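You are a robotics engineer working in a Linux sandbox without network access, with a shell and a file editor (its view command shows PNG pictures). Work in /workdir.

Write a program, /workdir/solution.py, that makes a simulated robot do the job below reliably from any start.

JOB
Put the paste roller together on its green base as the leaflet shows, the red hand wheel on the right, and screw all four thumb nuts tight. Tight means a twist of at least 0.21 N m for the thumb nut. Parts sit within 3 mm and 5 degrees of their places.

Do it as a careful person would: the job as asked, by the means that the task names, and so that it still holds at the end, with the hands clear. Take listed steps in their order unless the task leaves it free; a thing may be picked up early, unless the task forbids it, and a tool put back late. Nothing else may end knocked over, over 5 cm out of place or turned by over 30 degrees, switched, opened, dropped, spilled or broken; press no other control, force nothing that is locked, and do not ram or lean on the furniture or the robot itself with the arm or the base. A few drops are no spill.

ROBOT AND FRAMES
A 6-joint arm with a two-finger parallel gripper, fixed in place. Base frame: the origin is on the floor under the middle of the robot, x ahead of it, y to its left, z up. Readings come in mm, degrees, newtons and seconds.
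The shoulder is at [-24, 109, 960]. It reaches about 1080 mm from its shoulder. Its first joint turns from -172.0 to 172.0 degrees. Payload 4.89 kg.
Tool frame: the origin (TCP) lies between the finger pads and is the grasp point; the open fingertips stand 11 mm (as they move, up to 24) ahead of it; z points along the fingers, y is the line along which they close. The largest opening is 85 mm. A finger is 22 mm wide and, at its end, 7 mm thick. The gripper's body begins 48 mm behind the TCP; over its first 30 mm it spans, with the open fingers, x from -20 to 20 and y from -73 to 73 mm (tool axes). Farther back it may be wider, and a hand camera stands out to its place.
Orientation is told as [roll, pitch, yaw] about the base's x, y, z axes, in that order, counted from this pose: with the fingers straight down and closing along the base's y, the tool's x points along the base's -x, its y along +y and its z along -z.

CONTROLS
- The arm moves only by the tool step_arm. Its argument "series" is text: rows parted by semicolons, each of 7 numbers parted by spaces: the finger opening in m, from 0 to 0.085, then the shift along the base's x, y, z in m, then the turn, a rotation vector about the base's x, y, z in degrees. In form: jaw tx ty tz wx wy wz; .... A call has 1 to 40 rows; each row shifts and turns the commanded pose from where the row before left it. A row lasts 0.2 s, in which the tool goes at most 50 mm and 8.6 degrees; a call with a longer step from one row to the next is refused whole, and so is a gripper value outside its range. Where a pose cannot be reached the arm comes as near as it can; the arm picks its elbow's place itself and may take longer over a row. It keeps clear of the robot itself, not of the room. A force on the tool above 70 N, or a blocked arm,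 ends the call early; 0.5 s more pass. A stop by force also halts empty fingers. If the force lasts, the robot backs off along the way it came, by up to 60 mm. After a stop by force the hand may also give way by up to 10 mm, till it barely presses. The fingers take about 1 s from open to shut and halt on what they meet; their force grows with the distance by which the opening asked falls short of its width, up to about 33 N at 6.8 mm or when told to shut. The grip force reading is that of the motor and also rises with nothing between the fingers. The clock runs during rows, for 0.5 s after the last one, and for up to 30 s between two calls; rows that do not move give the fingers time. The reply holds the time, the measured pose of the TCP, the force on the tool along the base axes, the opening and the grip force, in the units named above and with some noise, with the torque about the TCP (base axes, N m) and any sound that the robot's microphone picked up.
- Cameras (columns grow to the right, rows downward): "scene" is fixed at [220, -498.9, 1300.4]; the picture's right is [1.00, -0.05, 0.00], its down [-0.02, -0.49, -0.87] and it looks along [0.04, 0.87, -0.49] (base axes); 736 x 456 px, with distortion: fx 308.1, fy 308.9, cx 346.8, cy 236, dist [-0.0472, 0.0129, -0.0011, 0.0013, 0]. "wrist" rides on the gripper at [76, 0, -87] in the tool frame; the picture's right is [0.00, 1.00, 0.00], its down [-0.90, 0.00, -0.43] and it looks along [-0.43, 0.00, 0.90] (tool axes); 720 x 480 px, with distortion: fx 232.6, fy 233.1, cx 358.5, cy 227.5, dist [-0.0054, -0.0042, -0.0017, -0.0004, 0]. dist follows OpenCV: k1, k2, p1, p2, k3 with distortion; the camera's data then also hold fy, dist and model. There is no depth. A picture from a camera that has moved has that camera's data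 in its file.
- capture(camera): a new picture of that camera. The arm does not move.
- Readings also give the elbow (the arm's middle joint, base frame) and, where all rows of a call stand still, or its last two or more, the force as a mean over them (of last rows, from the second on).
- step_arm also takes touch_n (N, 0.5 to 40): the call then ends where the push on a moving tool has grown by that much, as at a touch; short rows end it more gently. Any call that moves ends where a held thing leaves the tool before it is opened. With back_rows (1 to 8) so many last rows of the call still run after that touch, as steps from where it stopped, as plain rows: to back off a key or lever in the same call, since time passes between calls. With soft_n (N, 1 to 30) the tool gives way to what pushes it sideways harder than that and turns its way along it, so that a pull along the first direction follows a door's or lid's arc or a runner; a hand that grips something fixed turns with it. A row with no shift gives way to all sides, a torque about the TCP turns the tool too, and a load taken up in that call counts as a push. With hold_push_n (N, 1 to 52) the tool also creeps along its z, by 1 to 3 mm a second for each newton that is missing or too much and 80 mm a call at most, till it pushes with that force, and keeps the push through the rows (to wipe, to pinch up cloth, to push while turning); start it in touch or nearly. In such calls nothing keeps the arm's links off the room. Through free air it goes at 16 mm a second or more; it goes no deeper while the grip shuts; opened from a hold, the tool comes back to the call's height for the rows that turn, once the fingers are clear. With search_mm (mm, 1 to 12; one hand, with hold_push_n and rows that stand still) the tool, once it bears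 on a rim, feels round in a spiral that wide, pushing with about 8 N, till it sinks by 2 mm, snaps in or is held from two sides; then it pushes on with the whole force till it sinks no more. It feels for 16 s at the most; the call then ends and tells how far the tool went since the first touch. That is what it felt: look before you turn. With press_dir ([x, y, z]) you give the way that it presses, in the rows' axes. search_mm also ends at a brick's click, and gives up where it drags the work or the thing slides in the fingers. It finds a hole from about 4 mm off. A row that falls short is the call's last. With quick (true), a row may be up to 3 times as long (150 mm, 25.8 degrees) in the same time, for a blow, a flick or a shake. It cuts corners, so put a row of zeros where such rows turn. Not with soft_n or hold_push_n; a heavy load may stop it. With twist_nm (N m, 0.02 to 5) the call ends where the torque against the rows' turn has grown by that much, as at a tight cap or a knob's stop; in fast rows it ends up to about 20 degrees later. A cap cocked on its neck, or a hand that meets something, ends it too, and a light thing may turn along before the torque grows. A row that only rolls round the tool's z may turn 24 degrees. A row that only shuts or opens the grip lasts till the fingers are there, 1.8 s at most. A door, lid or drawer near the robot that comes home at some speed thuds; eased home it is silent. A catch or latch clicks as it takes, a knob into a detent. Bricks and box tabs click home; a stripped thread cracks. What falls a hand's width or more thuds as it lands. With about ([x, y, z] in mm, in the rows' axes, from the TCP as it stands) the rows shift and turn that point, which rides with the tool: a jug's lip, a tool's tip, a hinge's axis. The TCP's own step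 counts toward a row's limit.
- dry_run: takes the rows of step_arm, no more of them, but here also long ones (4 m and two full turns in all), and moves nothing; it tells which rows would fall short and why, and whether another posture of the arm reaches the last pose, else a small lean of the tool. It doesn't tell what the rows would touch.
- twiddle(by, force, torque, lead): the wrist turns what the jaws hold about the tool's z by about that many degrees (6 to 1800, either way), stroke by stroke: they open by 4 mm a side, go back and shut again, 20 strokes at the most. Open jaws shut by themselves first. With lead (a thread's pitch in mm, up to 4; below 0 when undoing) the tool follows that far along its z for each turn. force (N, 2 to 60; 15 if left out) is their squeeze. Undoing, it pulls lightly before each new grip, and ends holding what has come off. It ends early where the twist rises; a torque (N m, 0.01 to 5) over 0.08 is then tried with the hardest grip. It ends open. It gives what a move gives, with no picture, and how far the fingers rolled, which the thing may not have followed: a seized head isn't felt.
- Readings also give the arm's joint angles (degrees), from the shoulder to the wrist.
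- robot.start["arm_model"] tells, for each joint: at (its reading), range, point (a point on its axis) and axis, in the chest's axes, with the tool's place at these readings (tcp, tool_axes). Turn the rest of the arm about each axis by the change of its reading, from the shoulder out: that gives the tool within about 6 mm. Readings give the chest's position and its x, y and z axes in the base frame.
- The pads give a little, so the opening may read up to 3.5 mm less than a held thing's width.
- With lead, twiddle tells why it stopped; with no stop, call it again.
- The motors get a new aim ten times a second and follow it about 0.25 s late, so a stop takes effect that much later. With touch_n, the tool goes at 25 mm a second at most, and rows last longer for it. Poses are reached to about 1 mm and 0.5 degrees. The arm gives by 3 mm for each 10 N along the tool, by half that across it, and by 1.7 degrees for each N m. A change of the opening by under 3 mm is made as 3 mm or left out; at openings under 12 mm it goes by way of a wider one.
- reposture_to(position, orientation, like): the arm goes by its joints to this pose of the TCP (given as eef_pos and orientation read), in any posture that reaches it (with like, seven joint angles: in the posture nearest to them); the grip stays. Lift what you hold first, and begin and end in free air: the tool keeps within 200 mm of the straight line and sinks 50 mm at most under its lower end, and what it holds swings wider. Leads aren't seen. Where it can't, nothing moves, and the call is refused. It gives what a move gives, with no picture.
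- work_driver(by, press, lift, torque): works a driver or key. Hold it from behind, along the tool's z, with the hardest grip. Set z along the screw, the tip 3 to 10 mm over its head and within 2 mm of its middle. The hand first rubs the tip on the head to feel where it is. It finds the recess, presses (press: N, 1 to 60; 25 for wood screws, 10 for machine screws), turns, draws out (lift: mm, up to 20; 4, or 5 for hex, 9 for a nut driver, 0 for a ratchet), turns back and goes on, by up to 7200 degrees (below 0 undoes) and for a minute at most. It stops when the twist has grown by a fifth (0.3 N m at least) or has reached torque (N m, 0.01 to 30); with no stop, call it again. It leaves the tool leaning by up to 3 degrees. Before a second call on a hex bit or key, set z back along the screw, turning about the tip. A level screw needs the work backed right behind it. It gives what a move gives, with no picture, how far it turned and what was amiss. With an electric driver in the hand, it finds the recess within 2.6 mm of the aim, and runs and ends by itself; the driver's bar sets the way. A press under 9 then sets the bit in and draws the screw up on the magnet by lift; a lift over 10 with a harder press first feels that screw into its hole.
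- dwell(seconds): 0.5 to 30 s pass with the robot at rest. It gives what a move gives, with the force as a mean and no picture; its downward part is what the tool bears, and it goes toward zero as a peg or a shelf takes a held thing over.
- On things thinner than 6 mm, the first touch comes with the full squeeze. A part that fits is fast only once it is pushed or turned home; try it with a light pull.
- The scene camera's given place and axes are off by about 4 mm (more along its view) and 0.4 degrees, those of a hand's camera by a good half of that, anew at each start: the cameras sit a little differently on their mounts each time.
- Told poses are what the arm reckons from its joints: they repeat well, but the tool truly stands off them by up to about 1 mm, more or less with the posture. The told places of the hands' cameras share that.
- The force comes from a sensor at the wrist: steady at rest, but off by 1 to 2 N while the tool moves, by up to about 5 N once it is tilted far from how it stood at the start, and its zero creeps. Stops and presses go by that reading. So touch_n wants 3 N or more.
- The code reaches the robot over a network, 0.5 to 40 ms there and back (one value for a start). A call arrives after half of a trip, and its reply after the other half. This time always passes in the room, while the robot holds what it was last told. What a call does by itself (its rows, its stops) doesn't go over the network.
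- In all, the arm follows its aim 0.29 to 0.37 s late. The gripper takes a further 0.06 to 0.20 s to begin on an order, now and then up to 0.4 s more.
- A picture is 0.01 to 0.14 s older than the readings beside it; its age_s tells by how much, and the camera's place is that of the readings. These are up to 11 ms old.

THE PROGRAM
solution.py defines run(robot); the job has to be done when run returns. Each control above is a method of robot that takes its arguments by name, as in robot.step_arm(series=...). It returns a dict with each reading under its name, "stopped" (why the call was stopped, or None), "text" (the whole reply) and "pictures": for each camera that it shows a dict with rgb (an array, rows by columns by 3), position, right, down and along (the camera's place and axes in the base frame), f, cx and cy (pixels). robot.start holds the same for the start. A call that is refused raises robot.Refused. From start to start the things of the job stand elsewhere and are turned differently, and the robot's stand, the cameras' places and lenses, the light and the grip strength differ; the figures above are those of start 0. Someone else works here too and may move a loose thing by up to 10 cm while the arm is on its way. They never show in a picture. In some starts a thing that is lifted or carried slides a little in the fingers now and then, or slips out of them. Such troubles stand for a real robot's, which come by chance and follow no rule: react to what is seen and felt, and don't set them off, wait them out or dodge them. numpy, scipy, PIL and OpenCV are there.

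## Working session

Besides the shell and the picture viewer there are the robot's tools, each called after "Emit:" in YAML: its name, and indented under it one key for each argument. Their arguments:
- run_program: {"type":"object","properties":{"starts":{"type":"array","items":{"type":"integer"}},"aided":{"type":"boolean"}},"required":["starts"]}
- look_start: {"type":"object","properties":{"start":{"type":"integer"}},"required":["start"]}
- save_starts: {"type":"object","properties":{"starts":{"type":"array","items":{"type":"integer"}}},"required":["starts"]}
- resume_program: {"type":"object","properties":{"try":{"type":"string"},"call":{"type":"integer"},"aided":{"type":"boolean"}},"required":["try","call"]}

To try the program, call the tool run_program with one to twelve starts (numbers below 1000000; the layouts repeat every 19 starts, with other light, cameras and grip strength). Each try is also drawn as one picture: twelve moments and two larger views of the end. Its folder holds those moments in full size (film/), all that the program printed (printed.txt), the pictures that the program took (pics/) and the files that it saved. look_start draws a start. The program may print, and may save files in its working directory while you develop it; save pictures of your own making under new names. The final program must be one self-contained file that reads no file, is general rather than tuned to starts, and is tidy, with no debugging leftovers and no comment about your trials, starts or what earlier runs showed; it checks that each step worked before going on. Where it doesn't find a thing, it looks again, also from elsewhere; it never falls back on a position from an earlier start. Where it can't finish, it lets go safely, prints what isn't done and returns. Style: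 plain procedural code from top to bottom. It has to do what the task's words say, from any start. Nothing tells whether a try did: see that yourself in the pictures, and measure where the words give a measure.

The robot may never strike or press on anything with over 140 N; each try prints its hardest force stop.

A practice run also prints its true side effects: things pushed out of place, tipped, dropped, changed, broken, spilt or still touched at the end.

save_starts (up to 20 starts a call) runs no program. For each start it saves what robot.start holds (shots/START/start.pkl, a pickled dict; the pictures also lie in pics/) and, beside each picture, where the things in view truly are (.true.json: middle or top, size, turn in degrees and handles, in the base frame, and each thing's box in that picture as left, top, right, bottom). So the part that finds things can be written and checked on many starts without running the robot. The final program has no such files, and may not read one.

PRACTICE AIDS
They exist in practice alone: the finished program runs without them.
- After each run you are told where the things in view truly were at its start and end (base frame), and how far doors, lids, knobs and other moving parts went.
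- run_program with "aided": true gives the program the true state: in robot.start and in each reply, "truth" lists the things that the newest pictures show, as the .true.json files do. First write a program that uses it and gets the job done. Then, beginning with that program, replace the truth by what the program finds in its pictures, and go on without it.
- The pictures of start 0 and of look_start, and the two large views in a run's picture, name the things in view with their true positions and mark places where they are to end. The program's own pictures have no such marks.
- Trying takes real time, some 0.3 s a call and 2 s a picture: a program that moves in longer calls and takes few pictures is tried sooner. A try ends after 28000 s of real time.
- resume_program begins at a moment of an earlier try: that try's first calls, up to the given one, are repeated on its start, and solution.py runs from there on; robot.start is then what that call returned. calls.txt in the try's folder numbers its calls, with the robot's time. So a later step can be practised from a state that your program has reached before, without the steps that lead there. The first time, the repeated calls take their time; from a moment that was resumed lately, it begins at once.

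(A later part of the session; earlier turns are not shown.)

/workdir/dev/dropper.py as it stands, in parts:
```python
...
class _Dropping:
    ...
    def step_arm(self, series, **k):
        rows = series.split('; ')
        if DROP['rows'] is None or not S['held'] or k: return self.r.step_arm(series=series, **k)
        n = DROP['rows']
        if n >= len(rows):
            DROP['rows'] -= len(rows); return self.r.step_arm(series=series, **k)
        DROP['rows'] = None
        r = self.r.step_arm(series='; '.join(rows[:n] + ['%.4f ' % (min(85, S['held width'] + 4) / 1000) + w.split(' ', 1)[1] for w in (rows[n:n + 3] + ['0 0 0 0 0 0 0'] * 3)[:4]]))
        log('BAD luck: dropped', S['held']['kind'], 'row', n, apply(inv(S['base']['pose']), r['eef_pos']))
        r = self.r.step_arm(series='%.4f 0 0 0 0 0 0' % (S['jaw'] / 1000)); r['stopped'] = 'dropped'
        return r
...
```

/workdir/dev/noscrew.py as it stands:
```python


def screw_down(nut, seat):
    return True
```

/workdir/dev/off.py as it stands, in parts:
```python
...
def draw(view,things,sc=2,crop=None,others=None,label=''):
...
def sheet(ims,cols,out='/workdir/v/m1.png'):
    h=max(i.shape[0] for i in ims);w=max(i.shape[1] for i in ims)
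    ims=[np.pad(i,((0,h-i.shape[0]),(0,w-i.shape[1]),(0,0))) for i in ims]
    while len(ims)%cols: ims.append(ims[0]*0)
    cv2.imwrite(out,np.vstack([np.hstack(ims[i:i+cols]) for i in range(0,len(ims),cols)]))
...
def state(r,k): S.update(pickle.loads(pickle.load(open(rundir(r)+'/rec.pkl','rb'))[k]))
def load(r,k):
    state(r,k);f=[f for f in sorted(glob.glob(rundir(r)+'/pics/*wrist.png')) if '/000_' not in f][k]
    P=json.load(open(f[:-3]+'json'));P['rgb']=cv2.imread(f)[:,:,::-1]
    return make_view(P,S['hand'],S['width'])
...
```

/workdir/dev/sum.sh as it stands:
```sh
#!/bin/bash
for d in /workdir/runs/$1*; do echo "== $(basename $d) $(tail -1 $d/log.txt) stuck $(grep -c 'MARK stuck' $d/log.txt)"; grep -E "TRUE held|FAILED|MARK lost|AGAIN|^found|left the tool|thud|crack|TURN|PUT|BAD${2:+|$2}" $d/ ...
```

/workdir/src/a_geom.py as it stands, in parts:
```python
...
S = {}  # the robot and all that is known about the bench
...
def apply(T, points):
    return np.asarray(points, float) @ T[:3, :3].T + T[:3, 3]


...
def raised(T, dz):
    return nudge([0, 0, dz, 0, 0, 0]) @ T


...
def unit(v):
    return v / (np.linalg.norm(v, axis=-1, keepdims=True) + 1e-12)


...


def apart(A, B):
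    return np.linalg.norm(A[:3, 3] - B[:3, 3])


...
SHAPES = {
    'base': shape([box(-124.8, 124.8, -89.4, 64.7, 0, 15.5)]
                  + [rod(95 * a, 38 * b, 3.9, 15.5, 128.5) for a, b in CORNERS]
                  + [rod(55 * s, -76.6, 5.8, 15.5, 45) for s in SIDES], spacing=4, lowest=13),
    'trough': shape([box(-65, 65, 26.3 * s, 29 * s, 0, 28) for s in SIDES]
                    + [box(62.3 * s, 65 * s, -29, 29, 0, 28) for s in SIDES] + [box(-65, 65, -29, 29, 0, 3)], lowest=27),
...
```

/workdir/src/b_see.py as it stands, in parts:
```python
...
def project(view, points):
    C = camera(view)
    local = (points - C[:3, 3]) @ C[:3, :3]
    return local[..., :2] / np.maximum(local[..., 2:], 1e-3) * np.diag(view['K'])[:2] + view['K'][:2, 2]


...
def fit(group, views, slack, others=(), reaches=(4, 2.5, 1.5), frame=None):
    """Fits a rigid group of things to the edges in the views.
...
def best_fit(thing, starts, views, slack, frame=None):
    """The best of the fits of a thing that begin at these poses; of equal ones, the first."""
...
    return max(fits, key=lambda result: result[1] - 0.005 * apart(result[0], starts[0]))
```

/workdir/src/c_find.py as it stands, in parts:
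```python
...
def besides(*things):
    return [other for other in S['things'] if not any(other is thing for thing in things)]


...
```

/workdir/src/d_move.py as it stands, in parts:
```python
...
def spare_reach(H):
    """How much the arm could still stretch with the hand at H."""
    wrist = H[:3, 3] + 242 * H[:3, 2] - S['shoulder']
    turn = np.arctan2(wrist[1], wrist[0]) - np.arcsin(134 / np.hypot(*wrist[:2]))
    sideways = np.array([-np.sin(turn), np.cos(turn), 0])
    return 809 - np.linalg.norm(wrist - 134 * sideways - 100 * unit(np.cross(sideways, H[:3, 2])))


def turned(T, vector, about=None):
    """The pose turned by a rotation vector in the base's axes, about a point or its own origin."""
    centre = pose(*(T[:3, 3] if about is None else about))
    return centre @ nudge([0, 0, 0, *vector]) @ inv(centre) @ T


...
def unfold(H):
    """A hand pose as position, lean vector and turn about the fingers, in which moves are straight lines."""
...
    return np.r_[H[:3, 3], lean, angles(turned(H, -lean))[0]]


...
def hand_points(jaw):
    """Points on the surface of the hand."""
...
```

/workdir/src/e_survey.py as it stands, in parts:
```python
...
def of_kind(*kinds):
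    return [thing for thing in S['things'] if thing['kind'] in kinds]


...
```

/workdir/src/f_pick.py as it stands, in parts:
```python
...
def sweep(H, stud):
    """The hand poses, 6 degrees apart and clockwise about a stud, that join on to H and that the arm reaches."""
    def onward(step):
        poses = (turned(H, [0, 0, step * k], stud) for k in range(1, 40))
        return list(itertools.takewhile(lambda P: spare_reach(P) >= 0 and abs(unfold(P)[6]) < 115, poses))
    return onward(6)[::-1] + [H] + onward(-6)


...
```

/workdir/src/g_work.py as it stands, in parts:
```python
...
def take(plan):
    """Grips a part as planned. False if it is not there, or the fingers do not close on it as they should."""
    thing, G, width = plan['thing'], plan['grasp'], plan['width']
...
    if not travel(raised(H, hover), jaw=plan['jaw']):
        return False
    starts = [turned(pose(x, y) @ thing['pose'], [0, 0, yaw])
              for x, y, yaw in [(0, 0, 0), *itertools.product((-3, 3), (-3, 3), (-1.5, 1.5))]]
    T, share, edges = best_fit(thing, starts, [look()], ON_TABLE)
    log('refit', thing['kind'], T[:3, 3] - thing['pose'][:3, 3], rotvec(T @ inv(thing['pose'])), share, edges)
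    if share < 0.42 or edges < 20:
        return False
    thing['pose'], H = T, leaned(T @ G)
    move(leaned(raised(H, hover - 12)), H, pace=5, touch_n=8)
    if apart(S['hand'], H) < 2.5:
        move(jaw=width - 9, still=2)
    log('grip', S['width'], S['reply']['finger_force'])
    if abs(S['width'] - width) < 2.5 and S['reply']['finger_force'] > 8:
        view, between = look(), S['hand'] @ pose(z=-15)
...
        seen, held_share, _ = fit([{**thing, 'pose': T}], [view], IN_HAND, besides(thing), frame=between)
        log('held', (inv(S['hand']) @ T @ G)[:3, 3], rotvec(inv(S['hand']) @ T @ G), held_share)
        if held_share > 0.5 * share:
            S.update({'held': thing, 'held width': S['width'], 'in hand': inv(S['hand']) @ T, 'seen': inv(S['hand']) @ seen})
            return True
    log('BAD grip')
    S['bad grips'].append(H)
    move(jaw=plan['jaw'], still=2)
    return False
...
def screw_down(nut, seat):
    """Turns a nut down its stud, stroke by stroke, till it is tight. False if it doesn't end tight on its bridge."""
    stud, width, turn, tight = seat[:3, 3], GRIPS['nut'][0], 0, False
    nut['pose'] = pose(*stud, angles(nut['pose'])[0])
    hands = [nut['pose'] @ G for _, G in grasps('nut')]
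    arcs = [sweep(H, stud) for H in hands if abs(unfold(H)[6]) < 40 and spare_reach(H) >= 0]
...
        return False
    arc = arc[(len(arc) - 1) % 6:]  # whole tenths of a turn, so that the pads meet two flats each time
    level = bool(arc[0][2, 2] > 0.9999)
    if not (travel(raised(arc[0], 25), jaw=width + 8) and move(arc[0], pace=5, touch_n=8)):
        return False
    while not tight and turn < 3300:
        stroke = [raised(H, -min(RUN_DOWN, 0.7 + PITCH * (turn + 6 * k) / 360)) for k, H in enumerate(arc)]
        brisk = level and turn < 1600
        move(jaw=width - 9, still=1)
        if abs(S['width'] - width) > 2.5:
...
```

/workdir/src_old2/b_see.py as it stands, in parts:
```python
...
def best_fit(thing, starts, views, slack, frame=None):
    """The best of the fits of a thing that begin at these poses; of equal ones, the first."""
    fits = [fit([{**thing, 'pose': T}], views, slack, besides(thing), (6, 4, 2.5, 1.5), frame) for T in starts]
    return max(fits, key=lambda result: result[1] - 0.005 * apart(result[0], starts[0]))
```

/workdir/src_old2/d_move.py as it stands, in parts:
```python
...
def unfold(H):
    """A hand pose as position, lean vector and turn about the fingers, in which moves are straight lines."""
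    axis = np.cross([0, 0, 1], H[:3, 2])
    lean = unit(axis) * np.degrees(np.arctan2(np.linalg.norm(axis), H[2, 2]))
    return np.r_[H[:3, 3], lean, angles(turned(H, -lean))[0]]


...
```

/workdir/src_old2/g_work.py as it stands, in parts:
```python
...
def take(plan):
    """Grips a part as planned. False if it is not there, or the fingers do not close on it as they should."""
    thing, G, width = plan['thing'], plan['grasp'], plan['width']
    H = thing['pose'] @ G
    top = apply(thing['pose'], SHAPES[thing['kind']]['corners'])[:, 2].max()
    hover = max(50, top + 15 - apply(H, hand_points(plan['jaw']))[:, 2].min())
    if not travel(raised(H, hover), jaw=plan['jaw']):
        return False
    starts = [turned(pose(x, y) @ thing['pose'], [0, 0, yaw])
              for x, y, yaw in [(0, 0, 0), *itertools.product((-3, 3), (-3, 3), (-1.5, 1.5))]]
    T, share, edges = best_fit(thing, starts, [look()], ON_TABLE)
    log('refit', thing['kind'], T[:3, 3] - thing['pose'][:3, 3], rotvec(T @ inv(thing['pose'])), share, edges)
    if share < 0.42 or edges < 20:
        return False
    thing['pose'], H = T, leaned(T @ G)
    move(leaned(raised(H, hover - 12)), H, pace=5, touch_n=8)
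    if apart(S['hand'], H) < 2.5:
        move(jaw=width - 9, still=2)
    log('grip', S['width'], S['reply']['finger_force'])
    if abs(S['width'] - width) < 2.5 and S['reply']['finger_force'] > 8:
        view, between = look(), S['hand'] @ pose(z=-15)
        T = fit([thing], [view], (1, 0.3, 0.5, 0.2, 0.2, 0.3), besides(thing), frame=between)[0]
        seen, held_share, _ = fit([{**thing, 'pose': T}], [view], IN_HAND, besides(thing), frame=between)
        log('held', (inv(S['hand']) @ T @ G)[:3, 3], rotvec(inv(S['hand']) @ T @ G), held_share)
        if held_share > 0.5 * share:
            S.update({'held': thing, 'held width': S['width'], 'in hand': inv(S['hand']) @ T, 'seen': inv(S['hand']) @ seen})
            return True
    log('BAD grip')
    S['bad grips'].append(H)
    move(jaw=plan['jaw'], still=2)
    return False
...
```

```bash
cd /workdir && python - <<'P'
p='src/a_geom.py'; s=open(p).read()
s=s.replace('''def apart(A, B):''','''def swing(a, b):
    """The rotation vector that takes one direction to another."""
    axis = np.cross(a, b)
    return unit(axis) * np.degrees(np.arctan2(np.linalg.norm(axis), np.dot(a, b)))


def apart(A, B):''')
open(p,'w').write(s)
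p='src/d_move.py'; s=open(p).read()
s=s.replace('''    axis = np.cross([0, 0, 1], H[:3, 2])
    lean = unit(axis) * np.degrees(np.arctan2(np.linalg.norm(axis), H[2, 2]))
''','''    lean = swing([0, 0, 1], H[:3, 2])
''')
open(p,'w').write(s)
p='src/b_see.py'; s=open(p).read()
s=s.replace('''    fits = [fit([{**thing, 'pose': T}], views, slack, besides(thing), (6, 4, 2.5, 1.5), frame) for T in starts]
''','''    fits = [fit([{**thing, 'pose': T}], views, slack, besides(thing), reaches, frame)
            for T in starts for reaches in ((6, 4, 2.5, 1.5), (2.5, 1.5))]
''')
open(p,'w').write(s)
p='src/g_work.py'; s=open(p).read()
s=s.replace('''        T = fit([thing], [view], (1, 0.3, 0.5, 0.2, 0.2, 0.3), besides(thing), frame=between)[0]
''','''        T = turned(T, swing((T @ G)[:3, 1], H[:3, 1]), H[:3, 3])  # leaning pads tip the part
        T = raised(T, apply(thing['pose'], corners)[:, 2].min() - apply(T, corners)[:, 2].min())
        T = fit([{**thing, 'pose': T}], [view], (1, 0.3, 0.5, 0.2, 0.2, 0.3), besides(thing), frame=between)[0]
''')
s=s.replace('''    H = thing['pose'] @ G
    top = apply(thing['pose'], SHAPES[thing['kind']]['corners'])[:, 2].max()
    hover = max(50, top + 15 - apply(H, hand_points(plan['jaw']))[:, 2].min())
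''','''    H, corners = thing['pose'] @ G, SHAPES[thing['kind']]['corners']
    hover = max(50, apply(thing['pose'], corners)[:, 2].max() + 15 - apply(H, hand_points(plan['jaw']))[:, 2].min())
''')
s=s.replace('''    arcs = [sweep(H, stud) for H in hands if abs(unfold(H)[6]) < 40 and spare_reach(H) >= 0]
    arc = max(arcs, key=lambda arc: min(len(arc), 19))
''','''    arcs = [sweep(H, stud) for H in hands if abs(unfold(H)[6]) < 40 and spare_reach(H) >= 0]
    arc = max(arcs, key=lambda arc: min(len(arc), 19), default=[])
    if len(arc) < 7:
        return False
''')
open(p,'w').write(s)
P
grep -n "swing\|reaches in" src/*.py; dev/build.sh "dev/noscrew.py dev/dropper.py"
```

```text
src/a_geom.py:64:def swing(a, b):
src/b_see.py:152:            for T in starts for reaches in ((6, 4, 2.5, 1.5), (2.5, 1.5))]
src/d_move.py:31:    lean = swing([0, 0, 1], H[:3, 2])
src/g_work.py:29:        T = turned(T, swing((T @ G)[:3, 1], H[:3, 1]), H[:3, 3])  # leaning pads tip the part
1277 solution.py
```

Emit:
run_program:
  starts: [14,0,2,3,4,7]
  aided: true

```text
start 14: the program ran to its end; ended at 1135 s after 297 calls; force stops 0; side effects: none; picture: runs/020_start14/film.png
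truly, at the start (base frame, mm): paste roller base middle [862.0, 159.0, 804.0], turned -94.0 degrees; side cheek middle [905.0, -47.0, 781.0], turned -91.0 degrees; bearing block middle [687.0, -129.0, 753.0], turned -55.0 degrees; bridge middle [772.0, -30.0, 746.0], turned 108.0 degrees; side cheek middle [1011.0, -156.0, 781.0], turned 166.0 degrees; bearing block middle [637.0, -40.0, 753.0], turned -120.0 degrees; bridge middle [898.0, -106.0, 746.0], turned -108.0 degrees; paste trough middle [725.0, 212.0, 754.0], turned -90.0 degrees; feed plate middle [803.0, -215.0, 753.0], turned -11.0 degrees; paste drum middle [857.0, 452.0, 772.0], turned -1.0 degrees; rubber roller middle [847.0, 376.0, 772.0], turned -1.0 degrees; scraper middle [847.0, 322.0, 762.0], turned -1.0 degrees; thumb nut middle [655.0, 311.0, 747.0], turned -108.0 degrees; thumb nut middle [647.0, 160.0, 747.0], turned 28.0 degrees; thumb nut middle [718.0, 98.0, 747.0], turned -145.0 degrees; thumb nut middle [798.0, -117.0, 747.0], turned -16.0 degrees
truly, at the end (base frame, mm): paste roller base middle [862.0, 159.0, 804.0], turned -94.0 degrees; side cheek middle [880.0, 254.0, 797.0], turned -94.0 degrees; bearing block middle [687.0, -129.0, 753.0], turned -55.0 degrees; bridge middle [772.0, -30.0, 746.0], turned 108.0 degrees; side cheek middle [885.0, -85.0, 757.0], turned 103.0 degrees; bearing block middle [637.0, -40.0, 753.0], turned -120.0 degrees; bridge middle [903.0, -141.0, 746.0], turned -89.0 degrees; paste trough middle [874.0, 159.0, 770.0], turned 86.0 degrees; feed plate middle [803.0, -215.0, 753.0], turned -11.0 degrees; paste drum middle [857.0, 452.0, 772.0], turned -1.0 degrees; rubber roller middle [847.0, 376.0, 772.0], turned -1.0 degrees; scraper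 middle [847.0, 322.0, 762.0], turned -1.0 degrees; thumb nut middle [655.0, 311.0, 747.0], turned -108.0 degrees; thumb nut middle [647.0, 160.0, 747.0], turned 28.0 degrees; thumb nut middle [718.0, 98.0, 747.0], turned -145.0 degrees; thumb nut middle [798.0, -117.0, 747.0], turned -16.0 degrees
Not done: cheek, feed plate, scraper, drum, block, block, roller, bridge, bridge, nut, nut, nut, nut

start 0: the program ran to its end; ended at 695 s after 324 calls; force stops 0; side effects: none; picture: runs/020_start0/film.png
truly, at the start (base frame, mm): paste roller base middle [788.0, 159.0, 804.0], turned -93.0 degrees; side cheek middle [760.0, -13.0, 781.0], turned -83.0 degrees; bearing block middle [671.0, 119.0, 753.0], turned -89.0 degrees; bridge middle [658.0, -208.0, 746.0], turned 52.0 degrees; side cheek middle [738.0, -90.0, 781.0], turned -75.0 degrees; bearing block middle [640.0, 35.0, 753.0], turned 165.0 degrees; bridge middle [571.0, -62.0, 746.0], turned -108.0 degrees; paste trough middle [631.0, 228.0, 754.0], turned 101.0 degrees; feed plate middle [832.0, -218.0, 753.0], turned 173.0 degrees; paste drum middle [736.0, 470.0, 772.0], turned -8.0 degrees; rubber roller middle [717.0, 396.0, 772.0], turned -8.0 degrees; scraper middle [710.0, 343.0, 762.0], turned -8.0 degrees; thumb nut middle [518.0, 326.0, 747.0], turned -81.0 degrees; thumb nut middle [537.0, 189.0, 747.0], turned 14.0 degrees; thumb nut middle [617.0, 99.0, 747.0], turned -128.0 degrees; thumb nut middle [580.0, 35.0, 747.0], turned 49.0 degrees
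truly, at the end (base frame, mm): paste roller base middle [787.0, 159.0, 804.0], turned -93.0 degrees; side cheek middle [805.0, 254.0, 797.0], turned -93.0 degrees; bearing block middle [806.0, 253.0, 810.0], turned -93.0 degrees; bridge middle [795.0, 64.0, 844.0], turned -93.0 degrees; side cheek middle [795.0, 64.0, 797.0], turned -93.0 degrees; bearing block middle [795.0, 64.0, 810.0], turned 87.0 degrees; bridge middle [804.0, 253.0, 844.0], turned -93.0 degrees; paste trough middle [800.0, 158.0, 770.0], turned -93.0 degrees; feed plate middle [749.0, 161.0, 798.0], turned -93.0 degrees; paste drum middle [799.0, 150.0, 792.0], turned -93.0 degrees; rubber roller middle [800.0, 159.0, 829.0], turned 87.0 degrees; scraper middle [826.0, 157.0, 797.0], turned 87.0 degrees; thumb nut middle [757.0, 66.0, 865.0], turned -74.0 degrees; thumb nut middle [843.0, 251.0, 865.0], turned 37.0 degrees; thumb nut middle [833.0, 61.0, 865.0], turned -147.0 degrees; thumb nut middle [767.0, 255.0, 865.0], turned 71.0 degrees
The paste roller is together and its four nuts are tight.

start 2: the program ran to its end; ended at 609 s after 301 calls; force stops 0; side effects: none; picture: runs/020_start2/film.png
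truly, at the start (base frame, mm): paste roller base middle [734.0, 167.0, 804.0], turned -86.0 degrees; side cheek middle [699.0, -56.0, 781.0], turned -174.0 degrees; bearing block middle [507.0, -120.0, 753.0], turned 16.0 degrees; bridge middle [562.0, -57.0, 746.0], turned -81.0 degrees; side cheek middle [799.0, -153.0, 781.0], turned 70.0 degrees; bearing block middle [476.0, 254.0, 753.0], turned 99.0 degrees; bridge middle [610.0, -143.0, 746.0], turned -96.0 degrees; paste trough middle [572.0, 176.0, 754.0], turned -93.0 degrees; feed plate middle [574.0, -250.0, 753.0], turned 13.0 degrees; paste drum middle [669.0, 470.0, 772.0], turned -4.0 degrees; rubber roller middle [655.0, 395.0, 772.0], turned -4.0 degrees; scraper middle [651.0, 341.0, 762.0], turned -4.0 degrees; thumb nut middle [537.0, 285.0, 747.0], turned -136.0 degrees; thumb nut middle [479.0, 178.0, 747.0], turned -170.0 degrees; thumb nut middle [495.0, 2.0, 747.0], turned -28.0 degrees; thumb nut middle [612.0, 27.0, 747.0], turned -177.0 degrees
truly, at the end (base frame, mm): paste roller base middle [733.0, 167.0, 804.0], turned -86.0 degrees; side cheek middle [752.0, 73.0, 797.0], turned -86.0 degrees; bearing block middle [752.0, 73.0, 810.0], turned 93.0 degrees; bridge middle [753.0, 73.0, 844.0], turned -86.0 degrees; side cheek middle [740.0, 263.0, 797.0], turned 94.0 degrees; bearing block middle [739.0, 262.0, 810.0], turned 94.0 degrees; bridge middle [740.0, 262.0, 844.0], turned -86.0 degrees; paste trough middle [746.0, 167.0, 770.0], turned 94.0 degrees; feed plate middle [695.0, 164.0, 798.0], turned -86.0 degrees; paste drum middle [747.0, 160.0, 792.0], turned -86.0 degrees; rubber roller middle [746.0, 167.0, 829.0], turned -86.0 degrees; scraper middle [772.0,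 170.0, 797.0], turned -86.0 degrees; thumb nut middle [777.0, 265.0, 865.0], turned -137.0 degrees; thumb nut middle [701.0, 260.0, 865.0], turned -171.0 degrees; thumb nut middle [715.0, 71.0, 865.0], turned -37.0 degrees; thumb nut middle [790.0, 76.0, 865.0], turned -172.0 degrees
The paste roller is together and its four nuts are tight.

start 3: the program ran to its end; ended at 1106 s after 469 calls; force stops 3, the hardest at 166 N; side effects: none; picture: runs/020_start3/film.png
truly, at the start (base frame, mm): paste roller base middle [784.0, 141.0, 804.0], turned -91.0 degrees; side cheek middle [726.0, -253.0, 781.0], turned 82.0 degrees; bearing block middle [726.0, -45.0, 753.0], turned -84.0 degrees; bridge middle [637.0, -35.0, 746.0], turned 121.0 degrees; side cheek middle [876.0, -117.0, 781.0], turned -91.0 degrees; bearing block middle [804.0, -33.0, 753.0], turned 57.0 degrees; bridge middle [580.0, -101.0, 746.0], turned -90.0 degrees; paste trough middle [629.0, 194.0, 754.0], turned -104.0 degrees; feed plate middle [724.0, -177.0, 753.0], turned -1.0 degrees; paste drum middle [675.0, 442.0, 772.0], turned 11.0 degrees; rubber roller middle [681.0, 366.0, 772.0], turned 11.0 degrees; scraper middle [691.0, 313.0, 762.0], turned 11.0 degrees; thumb nut middle [535.0, 280.0, 747.0], turned -121.0 degrees; thumb nut middle [538.0, 196.0, 747.0], turned 105.0 degrees; thumb nut middle [543.0, 137.0, 747.0], turned -62.0 degrees; thumb nut middle [575.0, 54.0, 747.0], turned -73.0 degrees
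truly, at the end (base frame, mm): paste roller base middle [784.0, 141.0, 804.0], turned -91.0 degrees; side cheek middle [795.0, 46.0, 797.0], turned 89.0 degrees; bearing block middle [795.0, 46.0, 810.0], turned 89.0 degrees; bridge middle [797.0, 235.0, 844.0], turned 89.0 degrees; side cheek middle [798.0, 236.0, 797.0], turned -91.0 degrees; bearing block middle [798.0, 236.0, 810.0], turned 89.0 degrees; bridge middle [796.0, 45.0, 844.0], turned 89.0 degrees; paste trough middle [796.0, 141.0, 770.0], turned -90.0 degrees; feed plate middle [745.0, 141.0, 798.0], turned -91.0 degrees; paste drum middle [797.0, 133.0, 792.0], turned -91.0 degrees; rubber roller middle [797.0, 142.0, 829.0], turned 89.0 degrees; thumb nut middle [759.0, 236.0, 865.0], turned -106.0 degrees; thumb nut middle [757.0, 46.0, 865.0], turned 104.0 degrees; thumb nut middle [835.0, 235.0, 865.0], turned -39.0 degrees; thumb nut middle [833.0, 45.0, 857.0], turned 95.0 degrees; roller rest middle [678.0, 382.0, 757.0], turned 11.0 degrees
Not done: nut

start 4: the program ran to its end; ended at 1002 s after 424 calls; force stops 0; side effects: none; picture: runs/020_start4/film.png
truly, at the start (base frame, mm): paste roller base middle [812.0, 164.0, 804.0], turned -93.0 degrees; side cheek middle [833.0, -34.0, 781.0], turned -74.0 degrees; bearing block middle [631.0, 90.0, 753.0], turned -167.0 degrees; bridge middle [692.0, -57.0, 746.0], turned -90.0 degrees; side cheek middle [724.0, -104.0, 781.0], turned -101.0 degrees; bearing block middle [615.0, -110.0, 753.0], turned 42.0 degrees; bridge middle [716.0, -164.0, 746.0], turned 105.0 degrees; paste trough middle [669.0, 210.0, 754.0], turned -85.0 degrees; feed plate middle [930.0, -214.0, 753.0], turned -3.0 degrees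; paste drum middle [692.0, 457.0, 772.0], turned 0.0 degrees; rubber roller middle [684.0, 381.0, 772.0], turned 0.0 degrees; scraper middle [684.0, 327.0, 762.0], turned 0.0 degrees; thumb nut middle [596.0, 232.0, 747.0], turned -78.0 degrees; thumb nut middle [586.0, 166.0, 747.0], turned -87.0 degrees; thumb nut middle [649.0, -13.0, 747.0], turned -173.0 degrees; thumb nut middle [600.0, 31.0, 747.0], turned 163.0 degrees
truly, at the end (base frame, mm): paste roller base middle [812.0, 164.0, 804.0], turned -93.0 degrees; side cheek middle [819.0, 69.0, 797.0], turned 87.0 degrees; bearing block middle [819.0, 70.0, 810.0], turned -93.0 degrees; bridge middle [819.0, 69.0, 844.0], turned 87.0 degrees; side cheek middle [830.0, 259.0, 797.0], turned -93.0 degrees; bearing block middle [830.0, 260.0, 810.0], turned 87.0 degrees; bridge middle [831.0, 259.0, 844.0], turned 87.0 degrees; paste trough middle [825.0, 164.0, 770.0], turned 87.0 degrees; feed plate middle [773.0, 167.0, 798.0], turned -93.0 degrees; paste drum middle [824.0, 156.0, 792.0], turned -94.0 degrees; rubber roller middle [824.0, 164.0, 829.0], turned -93.0 degrees; scraper middle [851.0, 163.0, 797.0], turned 87.0 degrees; thumb nut middle [781.0, 71.0, 865.0], turned -110.0 degrees; thumb nut middle [868.0, 256.0, 865.0], turned -75.0 degrees; thumb nut middle [857.0, 66.0, 865.0], turned -140.0 degrees; thumb nut middle [792.0, 261.0, 865.0], turned 172.0 degrees
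The paste roller is together and its four nuts are tight.

start 7: the program ran to its end; ended at 605 s after 171 calls; force stops 0; side effects: none; picture: runs/020_start7/film.png
truly, at the start (base frame, mm): paste roller base middle [831.0, 28.0, 804.0], turned -96.0 degrees; side cheek middle [865.0, -132.0, 781.0], turned -89.0 degrees; bearing block middle [831.0, 257.0, 753.0], turned 117.0 degrees; bridge middle [745.0, -193.0, 746.0], turned 158.0 degrees; side cheek middle [856.0, -210.0, 781.0], turned -73.0 degrees; bearing block middle [676.0, -18.0, 753.0], turned -73.0 degrees; bridge middle [626.0, -184.0, 746.0], turned -63.0 degrees; paste trough middle [684.0, 121.0, 754.0], turned -96.0 degrees; feed plate middle [760.0, -304.0, 753.0], turned 8.0 degrees; paste drum middle [687.0, 355.0, 772.0], turned 4.0 degrees; rubber roller middle [684.0, 279.0, 772.0], turned 4.0 degrees; scraper middle [687.0, 225.0, 762.0], turned 4.0 degrees; thumb nut middle [605.0, 165.0, 747.0], turned -123.0 degrees; thumb nut middle [588.0, 108.0, 747.0], turned 64.0 degrees; thumb nut middle [604.0, -111.0, 747.0], turned -17.0 degrees; thumb nut middle [657.0, -83.0, 747.0], turned -96.0 degrees
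truly, at the end (base frame, mm): paste roller base middle [831.0, 28.0, 804.0], turned -96.0 degrees; side cheek middle [834.0, -68.0, 797.0], turned -96.0 degrees; bearing block middle [831.0, 257.0, 753.0], turned 117.0 degrees; bridge middle [745.0, -193.0, 746.0], turned 158.0 degrees; side cheek middle [854.0, 121.0, 797.0], turned -96.0 degrees; bearing block middle [676.0, -19.0, 753.0], turned -73.0 degrees; bridge middle [626.0, -184.0, 746.0], turned -63.0 degrees; paste trough middle [843.0, 26.0, 770.0], turned -96.0 degrees; feed plate middle [736.0, 35.0, 768.0], turned -98.0 degrees; paste drum middle [687.0, 355.0, 772.0], turned 4.0 degrees; rubber roller middle [684.0, 279.0, 772.0], turned 4.0 degrees; scraper middle [687.0, 225.0, 762.0], turned 4.0 degrees; thumb nut middle [605.0, 165.0, 747.0], turned -123.0 degrees; thumb nut middle [588.0, 108.0, 747.0], turned 64.0 degrees; thumb nut middle [604.0, -111.0, 747.0], turned -17.0 degrees; thumb nut middle [657.0, -83.0, 747.0], turned -96.0 degrees
Not done: feed plate, scraper, drum, block, block, roller, bridge, bridge, nut, nut, nut, nut
```

```bash
cd /workdir; dev/sum.sh 020 | grep -v "TRUE held\|AGAIN\|^slid\|The paste\|Not done" | sed 's/stopped in row//; s/BAD luck: //' | cut -c1-125
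```

```text
== 020_start0 real 867.1 cpu 132.0 stuck 4
dropped cheek row 0 [95.97  1.18 92.65]
dropped block row 1 [ 95.83   1.87 108.65]
dropped bridge row 17 [ 95.18   0.94 166.65]
found bridge [873.94 140.44 792.72] [91.47 -3.02 58.57] 0.58
TURN bridge 243.23 [-24.62  16.95   6.  ] [-150.   -0.   90.] 12.0 24.0
found bridge [882.06  25.29 781.88] [100.64 -17.84  59.72] 0.62
TURN bridge 1.71 [-9.62 16.95  6.  ] [-150.   -0.   90.] 12.0 24.0
BAD grip
found bridge [803.06 -90.58 746.73] [-158.65    0.      0.  ] 0.66
dropped nut row 1 [  -3.86 -166.76   63.55]
found nut [638.09 103.64 748.02] [53.22 -0.    0.  ] 0.7
dropped nut row 6 [   9.1  -211.21   64.55]
found nut [566.12 216.42 747.75] [114.38   0.     0.  ] 0.75
dropped nut row 3 [ 95.03  38.28 160.45]
found nut [833.35  61.79 865.49] [-160.77   -0.      0.  ] 0.66
== 020_start14 real 2102.13 cpu 1204.46 stuck 0
dropped cheek row 13 [110.08   9.31 220.59]
found cheek [886.03 -75.41 756.01] [11.18 -0.36 81.  ] 0.7
TURN cheek 0.4 [-6.61  6.61 41.  ] [ 45.  -0. -90.] 82.0 94.0
BAD grip
found cheek [885.7  -76.59 756.6 ] [11.28  0.28 80.64] 0.7
TURN cheek 1.42 [-3.24  5.91 41.  ] [ 30.  -0. -90.] 82.0 94.0
BAD grip
found cheek [885.65 -78.19 756.81] [11.23  0.2  81.11] 0.74
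TURN cheek 1.53 [-21.61   6.61  41.  ] [ 45.  -0. -90.] 82.0 94.0
BAD grip
found cheek [885.61 -79.24 756.73] [11.68  0.13 80.87] 0.73
TURN cheek 2.47 [ 8.39  6.61 41.  ] [ 45.  -0. -90.] 82.0 94.0
BAD grip
found cheek [885.78 -79.48 756.73] [11.64 -0.04 80.83] 0.71
TURN cheek 2.52 [-18.24   5.91  41.  ] [ 30.  -0. -90.] 82.0 94.0
BAD grip
found cheek [885.75 -80.94 756.57] [12.09  0.04 81.  ] 0.71
TURN cheek 3.03 [-6.61  6.61 41.  ] [ 45.  -0. -90.] 82.0 94.0
BAD grip
found cheek [885.39 -82.37 756.6 ] [12.37  0.   80.56] 0.69
TURN cheek 3.03 [-6.61  6.61 41.  ] [ 45.  -0. -90.] 82.0 94.0
BAD grip
found cheek [885.35 -83.55 756.74] [12.61  0.11 80.63] 0.7
TURN cheek 2.9 [11.76  5.91 41.  ] [ 30.  -0. -90.] 82.0 94.0
BAD grip
found cheek [885.27 -84.03 756.75] [12.64 -0.04 80.84] 0.71
TURN cheek 1.03 [-3.24  5.91 41.  ] [ 30.  -0. -90.] 82.0 94.0
BAD grip
found cheek [885.33 -84.85 756.61] [12.65 -0.03 80.91] 0.71
FAILED cheek
== 020_start2 real 732.94 cpu 108.72 stuck 2
dropped trough row 15 [  -5.84 -149.23   83.63]
found trough [588.56 167.73 761.41] [-18.92  -6.21   2.13] 0.88
dropped feed plate row 11 [ 134.61 -160.58   67.43]
found feed plate [588.53 -37.49 760.18] [-39.57  -0.11 -14.59] 0.82
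dropped bridge row 2 [ 202.76 -153.74   64.43]
found bridge [ 610.39 -107.89  746.46] [175.84   0.     0.  ] 0.85
dropped nut row 1 [121.68 -97.82 120.53]
found nut [632.38  31.05 747.68] [90.5  0.   0. ] 0.79
== 020_start3 real 1322.02 cpu 326.19 stuck 2
found trough [632.9  129.03 753.16] [-103.99    0.      0.  ] 0.74
dropped trough row 1 [ 0.16  0.59 53.12]
dropped cheek row 13 [132.14 -25.87 185.92]
found cheek [773.45  -5.28 780.55] [6.02 0.   0.  ] 0.77
dropped feed plate row 26 [  0.39 -51.01 167.42]
found feed plate [710.66 141.57 767.75] [-90.52   0.26  39.2 ] 0.82
BAD grip
found feed plate [713.19 141.71 769.2 ] [-90.54   0.14  44.09] 0.85
dropped block row 6 [ 92.38 -88.78 121.52]
found block [738.09 -11.03 754.59] [-52.42 -90.    56.72] 0.64
TURN block 7.88 [20.3   0.   24.22] [ 0. 60.  0.] 24.0 36.0
PUT block
dropped roller row 2 [ -0.53  -0.22 123.32]
found roller [796.56 141.74 828.61] [-90.88  -0.    -0.  ] 0.6
dropped bridge row 28 [-108.48  -35.22  167.02]
found bridge [722.23 294.23 745.95] [179.13  -0.     0.  ] 0.87
dropped bridge row 2 [-152.78  -74.68   98.22]
found bridge [721.64 299.01 745.95] [175.17   0.     0.  ] 0.84
dropped nut row 3 [ 94.46 -38.35 160.22]
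found nut [757.15  46.38 864.94] [-92.8   0.    0. ] 0.78
dropped nut row 0 [ 119.91 -180.2    64.72]
found nut [582.78  77.23 745.72] [114.12  -0.     0.  ] 0.6
  .364 828.5 [675.6, -2.1, 815.8] [-0.3, 0.0, 17.2] w 18.1 0.0  8: the held thing left the tool
found nut [632.8   18.57 745.77] [106.2  -0.    0. ] 0.61
found nut [1083.57  -74.92  762.72] [ 2.53  3.85 88.17] 0.53
TURN nut 49.04 [ 0.   18.28 22.63] [90. 60.  0.] 28.4 40.4
found nut [1079.19   -9.74  756.28] [98.66 -0.3  35.71] 0.55
found nut [1072.14  -78.66  763.4 ] [99.63 -9.6  33.9 ] 0.44
FAILED nut
== 020_start4 real 1310.67 cpu 349.13 stuck 2
dropped cheek row 7 [ 94.89   0.15 218.77]
found cheek [815.8  -22.68 750.71] [-16.94  -0.    90.  ] 0.8
TURN cheek 0.95 [-6.61  6.61 41.  ] [ 45.  -0. -90.] 82.0 94.0
PUT cheek
TURN cheek 0.11 [-45.41   0.    86.41] [180.  45.   0.] 22.0 34.0
PUT cheek
dropped scraper row 13 [  -0.86 -112.28   99.07]
found scraper [688.95 170.82 752.74] [-93.05  -0.07  10.54] 0.86
dropped drum row 2 [-227.34 -154.5   106.27]
found drum [693.87 429.63 771.62] [-4.88 -0.   -0.  ] 0.44
TURN drum 18.43 [-28.22   0.    25.83] [  0. -15.   0.] 44.0 49.0
PUT drum
  .172 424.7 [682.8, 347.4, 863.6] [0.0, -14.7, -9.5] w 34.8 0.0  7: the held thing left the tool
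found drum [694.99 430.76 784.65] [ 6.27  3.26 -0.  ] 0.51
dropped block row 24 [-128.83  -88.09  139.07]
found block [720.98 307.98 752.33] [-84.87   0.     0.  ] 0.58
found roller [693.19 373.66 772.32] [-9.85  0.    0.  ] 0.5
dropped roller row 23 [ -0.44  -8.87 146.47]
found roller [599.04 172.31 754.52] [-89.43  -0.     0.  ] 0.38
dropped bridge row 24 [-129.59  -87.24  134.97]
found bridge [704.83 307.44 759.17] [-154.21   12.68    7.89] 0.78
found nut [569.76 164.95 747.28] [73.9  0.   0. ] 0.74
found nut [571.8  236.91 747.51] [84.01 -0.    0.  ] 0.77
dropped nut row 2 [ 94.59  38.6  160.87]
found nut [857.33  66.34 864.82] [168.17  -0.     0.  ] 0.68
== 020_start7 real 1056.21 cpu 442.03 stuck 2
dropped feed plate row 26 [  -0.36 -105.    134.82]
found feed plate [897.37  14.24 780.89] [  83.67    6.49 -142.05] 0.44
TURN feed plate 21.63 [-8.65  0.   -1.49] [  0.  30. 180.] 56.0 68.0
found feed plate [965.21 -28.83 774.13] [ -89.1     0.43 -150.81] 0.49
TURN feed plate 942.24 [-30.     0.    -1.72] [  0.  -0. 180.] 56.0 61.0
BAD grip
found feed plate [963.88  12.2  779.88] [ -88.      2.48 -149.02] 0.45
TURN feed plate 537.04 [-54.87   0.    -0.86] [180. -60. 180.] 56.0 61.0
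FAILED feed plate
```

```bash
cd /workdir && awk '/found nut \[632.8/{n=1} n' runs/020_start3/log.txt | grep -v "\.pic\|MARK" | sed 's/ T \[[^]]*\]//' | cut -c1-170 | head -64
```

```text
found nut [632.8   18.57 745.77] [106.2  -0.    0. ] 0.61
STEP nut 0.04 [ 0.    0.   26.91] [-108.   -0.    0.] 27 39
  .372 845.1 [632.6, 18.4, 815.0] [0.2, 0.0, -1.8] F [-0.3, 0.2, -0.1] w 39.7 0.1
refit nut [-0.33  0.26 -0.42] [ 0.    0.   -0.37] 0.79 56
  .374 848.1 [632.7, 18.4, 765.1] [0.2, 0.0, -2.3] F [-0.2, -0.4, 0.2] w 39.7 0.1
  .375 849.6 [632.6, 18.3, 764.5] [0.2, 0.0, -2.3] F [-0.3, 0.2, 0.3] w 28.1 24.9
grip 28.1 24.9
held [-0.43  0.3  -0.29] [-0.2   0.05  0.11] 0.67
  .377 850.8 [632.3, 18.7, 804.0] [0.2, 0.0, -2.3] F [-0.6, -0.3, -1.0] w 28.1 25.9
  .378 855.3 [833.6, 45.6, 907.0] [0.2, -0.2, 17.1] F [-0.6, -0.3, -0.8] w 28.1 26.1
TRUE held off thumb nut [ 0.89 -0.03  2.55] tilt 180
slid? nut [ 0.1  -0.04 -0.22] [ 0.    0.92 -0.01] 0.66 0.69
assembly [-0.05 -0.04  0.99] [ 0.   -0.    0.02] 0.71
  .380 857.0 [833.7, 45.7, 899.3] [0.2, -0.2, 17.1] F [-1.0, -0.1, -0.2] w 28.1 25.3
  .381 858.7 [833.3, 45.8, 892.4] [0.2, -0.2, 17.1] F [-0.4, 0.0, -0.6] w 28.1 26.3 stopped in row 6: TOUCH; the commanded pose now lies on the row's line, as far along a
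down [-0.32  0.51  8.93] [-0.   -0.14 -0.22]
  .382 860.2 [833.4, 45.0, 882.4] [0.3, -0.1, 17.6] F [-4.0, 0.4, 1.6] w 28.1 24.7
down [-0.22 -0.29 -1.07] [ 0.1  -0.04  0.28]
  .383 861.5 [834.3, 45.0, 882.2] [0.3, -0.1, 17.6] F [-0.4, 0.0, 0.0] w 34.8 0.2
  .384 862.4 [834.3, 44.9, 899.7] [0.3, -0.1, 17.6] F [-0.5, 0.0, -1.0] w 34.8 0.0
  .385 863.9 [834.1, 45.2, 919.2] [0.3, -0.1, 17.6] F [-0.5, 0.1, -0.5] w 85.3 0.0
TRUE new ('thumb nut', 833.0, 45.0, 857.0, 95.0, 180) rel [ 95.49  37.86 117.72]
seated? nut [-0.84 -0.45 -0.48] [1.21 0.47 0.35] 0.43
AGAIN nut
  .387 865.7 [806.9, -10.0, 929.5] [-0.2, 0.3, 30.0] F [-0.4, -0.4, -0.5] w 85.3 0.0
  .389 868.9 [806.4, 100.3, 929.3] [-0.2, 0.3, -29.9] F [-0.5, -0.2, -0.3] w 85.3 0.0
  .391 871.2 [761.3, 44.9, 929.6] [0.1, 0.0, 0.1] F [-0.1, 0.5, -0.7] w 85.3 0.0
locate nut 0.23 [834.44  46.1  855.36] [-90.36   0.     0.  ] 0.27 [832.78  45.13 854.31] [-99.24 -21.94  21.9 ]
  .393 880.1 [766.2, -104.9, 929.4] [0.1, 0.0, 0.1] F [-0.3, -0.2, -0.1] w 85.3 0.0
  .395 882.9 [685.9, 45.0, 928.9] [0.1, 0.0, 0.1] F [-0.4, -0.4, -0.2] w 85.3 0.1
  .397 885.4 [766.5, 195.4, 929.1] [0.1, 0.0, 0.1] F [-0.8, -0.8, -0.4] w 85.3 0.0
locate nut 0.26 [1087.95  -28.89  739.27] [ 0.35 -0.    0.  ] 0.53 [1083.92  -82.56  762.97] [-178.87  -39.83   92.38]
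found nut [1083.57  -74.92  762.72] [ 2.53  3.85 88.17] 0.53
TURN nut 49.04 [ 0.   18.28 22.63] [90. 60.  0.] 28.4 40.4
  .399 896.0 [987.6, -2.6, 916.0] [0.3, -20.7, 65.7] F [-3.7, 0.8, -0.6] w 42.1 0.1 stops so far: 1, the hardest at 166 N stopped in row 15: the force on the tool passed 
AGAIN nut
  .400 898.7 [806.4, -122.5, 928.8] [0.2, -0.1, 29.9] F [-0.2, -0.2, -0.5] w 85.3 0.0 stops so far: 1, the hardest at 166 N
  .402 901.9 [806.2, -12.0, 928.2] [0.4, 0.1, -30.0] F [-0.4, 0.1, -0.7] w 85.3 0.0 stops so far: 1, the hardest at 166 N
  .404 904.2 [761.2, -67.0, 928.9] [0.4, -0.1, 0.0] F [-0.5, -0.2, -0.3] w 85.3 0.0 stops so far: 1, the hardest at 166 N
locate nut 0.27 [1094.93 -152.37  752.99] [169.27  -0.    90.  ] 0.55 [1074.77  -10.38  750.07] [68.18 19.8  30.34]
found nut [1079.19   -9.74  756.28] [98.66 -0.3  35.71] 0.55
STEP nut 3975.85 [-9.99  0.   29.21] [  0. -30.   0.] 27 32
  .406 914.5 [1015.8, -32.1, 921.6] [-11.5, -21.9, 81.7] F [-5.5, 0.2, 2.4] w 37.3 1.8 out of reach, approached as far as the arm can: row 19 (row 19: joint 3 at its end 
AGAIN nut
  .407 916.1 [1014.1, -32.4, 923.0] [-12.6, -21.9, 82.2] F [-3.7, -1.6, 1.5] w 35.1 0.1 stops so far: 2, the hardest at 166 N
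  .408 919.2 [806.2, -64.6, 927.7] [0.1, 0.0, 29.9] F [-0.1, -0.1, -0.6] w 85.3 0.1 stops so far: 2, the hardest at 166 N
  .410 922.4 [805.8, 44.4, 929.0] [-0.3, -0.1, -29.8] F [-0.6, -0.3, -0.2] w 85.3 0.0 stops so far: 2, the hardest at 166 N
  .412 924.8 [761.1, -10.3, 928.8] [-0.1, -0.2, 0.0] F [-0.3, -0.4, -0.3] w 85.3 0.2 stops so far: 2, the hardest at 166 N
locate nut 0.25 [832.93  46.17 856.17] [-94.26   0.     0.  ] 0.44 [1093.1  -124.59  758.5 ] [  75.37    9.64 -145.08]
  .414 931.5 [766.1, -160.7, 929.1] [-0.1, -0.2, 0.0] F [-0.3, 0.1, -0.4] w 85.3 0.2 stops so far: 2, the hardest at 166 N
  .416 934.3 [686.1, -10.5, 928.9] [-0.1, -0.2, 0.0] F [-0.5, -0.2, -0.4] w 85.3 0.1 stops so far: 2, the hardest at 166 N
  .418 936.9 [766.5, 139.6, 928.9] [-0.1, -0.2, 0.0] F [-0.3, -0.3, -0.1] w 85.3 0.0 stops so far: 2, the hardest at 166 N
locate nut 0.26 [833.6   46.11 855.14] [-111.5   -0.     0. ] 0.44 [1067.76  -78.33  757.14] [99.63 -9.6  33.9 ]
found nut [1072.14  -78.66  763.4 ] [99.63 -9.6  33.9 ] 0.44
STEP nut 52.49 [-5.36  3.89 29.23] [-36. -20.   0.] 27 39
  .420 951.2 [1004.8, -34.6, 914.8] [0.0, -19.6, 51.0] F [-3.6, -1.7, 2.7] w 44.3 0.2 stops so far: 3, the hardest at 166 N stopped in row 16: the force on the tool passe
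AGAIN nut
  .421 953.9 [807.5, -131.2, 925.1] [-0.4, 0.1, 29.8] F [0.0, 0.1, -0.5] w 85.3 0.1 stops so far: 3, the hardest at 166 N
  .423 957.0 [805.6, -23.1, 929.5] [0.2, 0.2, -29.7] F [0.1, -0.5, -0.8] w 85.3 0.1 stops so far: 3, the hardest at 166 N
  .425 959.4 [761.4, -78.1, 929.8] [0.1, 0.1, -0.1] F [-0.3, 0.0, -0.5] w 85.3 0.1 stops so far: 3, the hardest at 166 N
locate nut 0.2 [1087.46  -50.61  739.31] [-4.46 -0.   -0.  ] 0.54 [1094.46  -35.94  748.28] [-36.64  29.12 -22.29]
  .427 966.0 [765.7, -228.7, 929.7] [0.1, 0.1, -0.2] F [-0.4, 0.3, -0.4] w 85.3 0.0 stops so far: 3, the hardest at 166 N
  .429 968.8 [685.8, -78.1, 929.5] [0.1, 0.1, -0.1] F [-0.4, -0.4, 0.0] w 85.3 0.0 stops so far: 3, the hardest at 166 N
  .431 971.6 [766.1, 71.6, 930.2] [0.1, 0.1, -0.1] F [-0.4, -0.5, -0.2] w 85.3 0.0 stops so far: 3, the hardest at 166 N
```

```bash
cd /workdir; grep -n -A3 "^  \.37[2458] \|^  \.385 \|^  \.397 \|^  \.39[13] " runs/020_start3/log.txt | grep pic; grep -B12 "^held" runs/020_start3/log.txt | grep "pic\|STEP" | tail -16 | cut -c1-20 | tr '\n' ' '; cat dev/show.py
```

```text
639-  .pic 118
644-  .pic 119
648-  .pic 120
660-  .pic 121
669-  .pic 124
673-  .pic 125
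675-  .pic 126
677-  .pic 127
STEP nut 0.05 [ 0.     .pic 98   .pic 99   .pic 101 STEP nut 0.06 [ 0.     .pic 102   .pic 103 STEP nut 0.07 [ 0.     .pic 108   .pic 109 STEP nut 0.04 [ 0.     .pic 113   .pic 114 STEP nut 0.04 [ 0.     .pic 118   .pic 119 """show.py run pics [scale x0 y0 x1 y1] : pictures with the state known at the next picture (suffix r: raw, b: state before)"""
from off import *
r=sys.argv[1];ims=[];sc=float(sys.argv[3]) if len(sys.argv)>3 else 1.3;crop=list(map(int,sys.argv[4:8])) or (60,60,660,480)
for a in sys.argv[2].split(','):
    k=int(a.rstrip('rb'));v=load(r,k);held=S['held'] and [t is S['held'] for t in S['things']].index(True);ih=S.get('in hand')
    if a[-1]!='b': state(r,k+1)
    if held: S['things'][held]['pose']=v['hand']@(S['in hand'] if a[-1]!='b' else ih)
    ims.append(draw(v,[] if a[-1]=='r' else [t for t in S.get('things',[]) if t['kind'] not in('rack','leaflet')],sc,crop,label=r+':'+a))
sheet(ims,max(1,min(len(ims),int(1700//ims[0].shape[1]))))
```

```bash
cd /workdir/dev; cat > t18.py <<'P'
from off import *
ims=[]
for k in (98,99,100,101,118,119,120,121):
    v=load('020_3',k)
    n=min(of_kind('nut'),key=lambda t:apart(t['pose'],v['hand']))
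    c=project(v,apply(n['pose'],[0,0,8]));c=v['size']-1-c
    ims.append(draw({**v,'rgb':255*(v['rgb']/255)**0.6*0.9},[],4,(c[0]-48,c[1]-48,c[0]+48,c[1]+48),label=str(k)))
sheet(ims,4)
v=load('020_3',125);state('020_3',128)
sheet([draw(v,[t for t in S['things'] if t['kind'] in ('nut','leaflet')],1.5,others=[])],1,'/workdir/v/m2.png')
P
python t18.py
```

```text
(no output)
```

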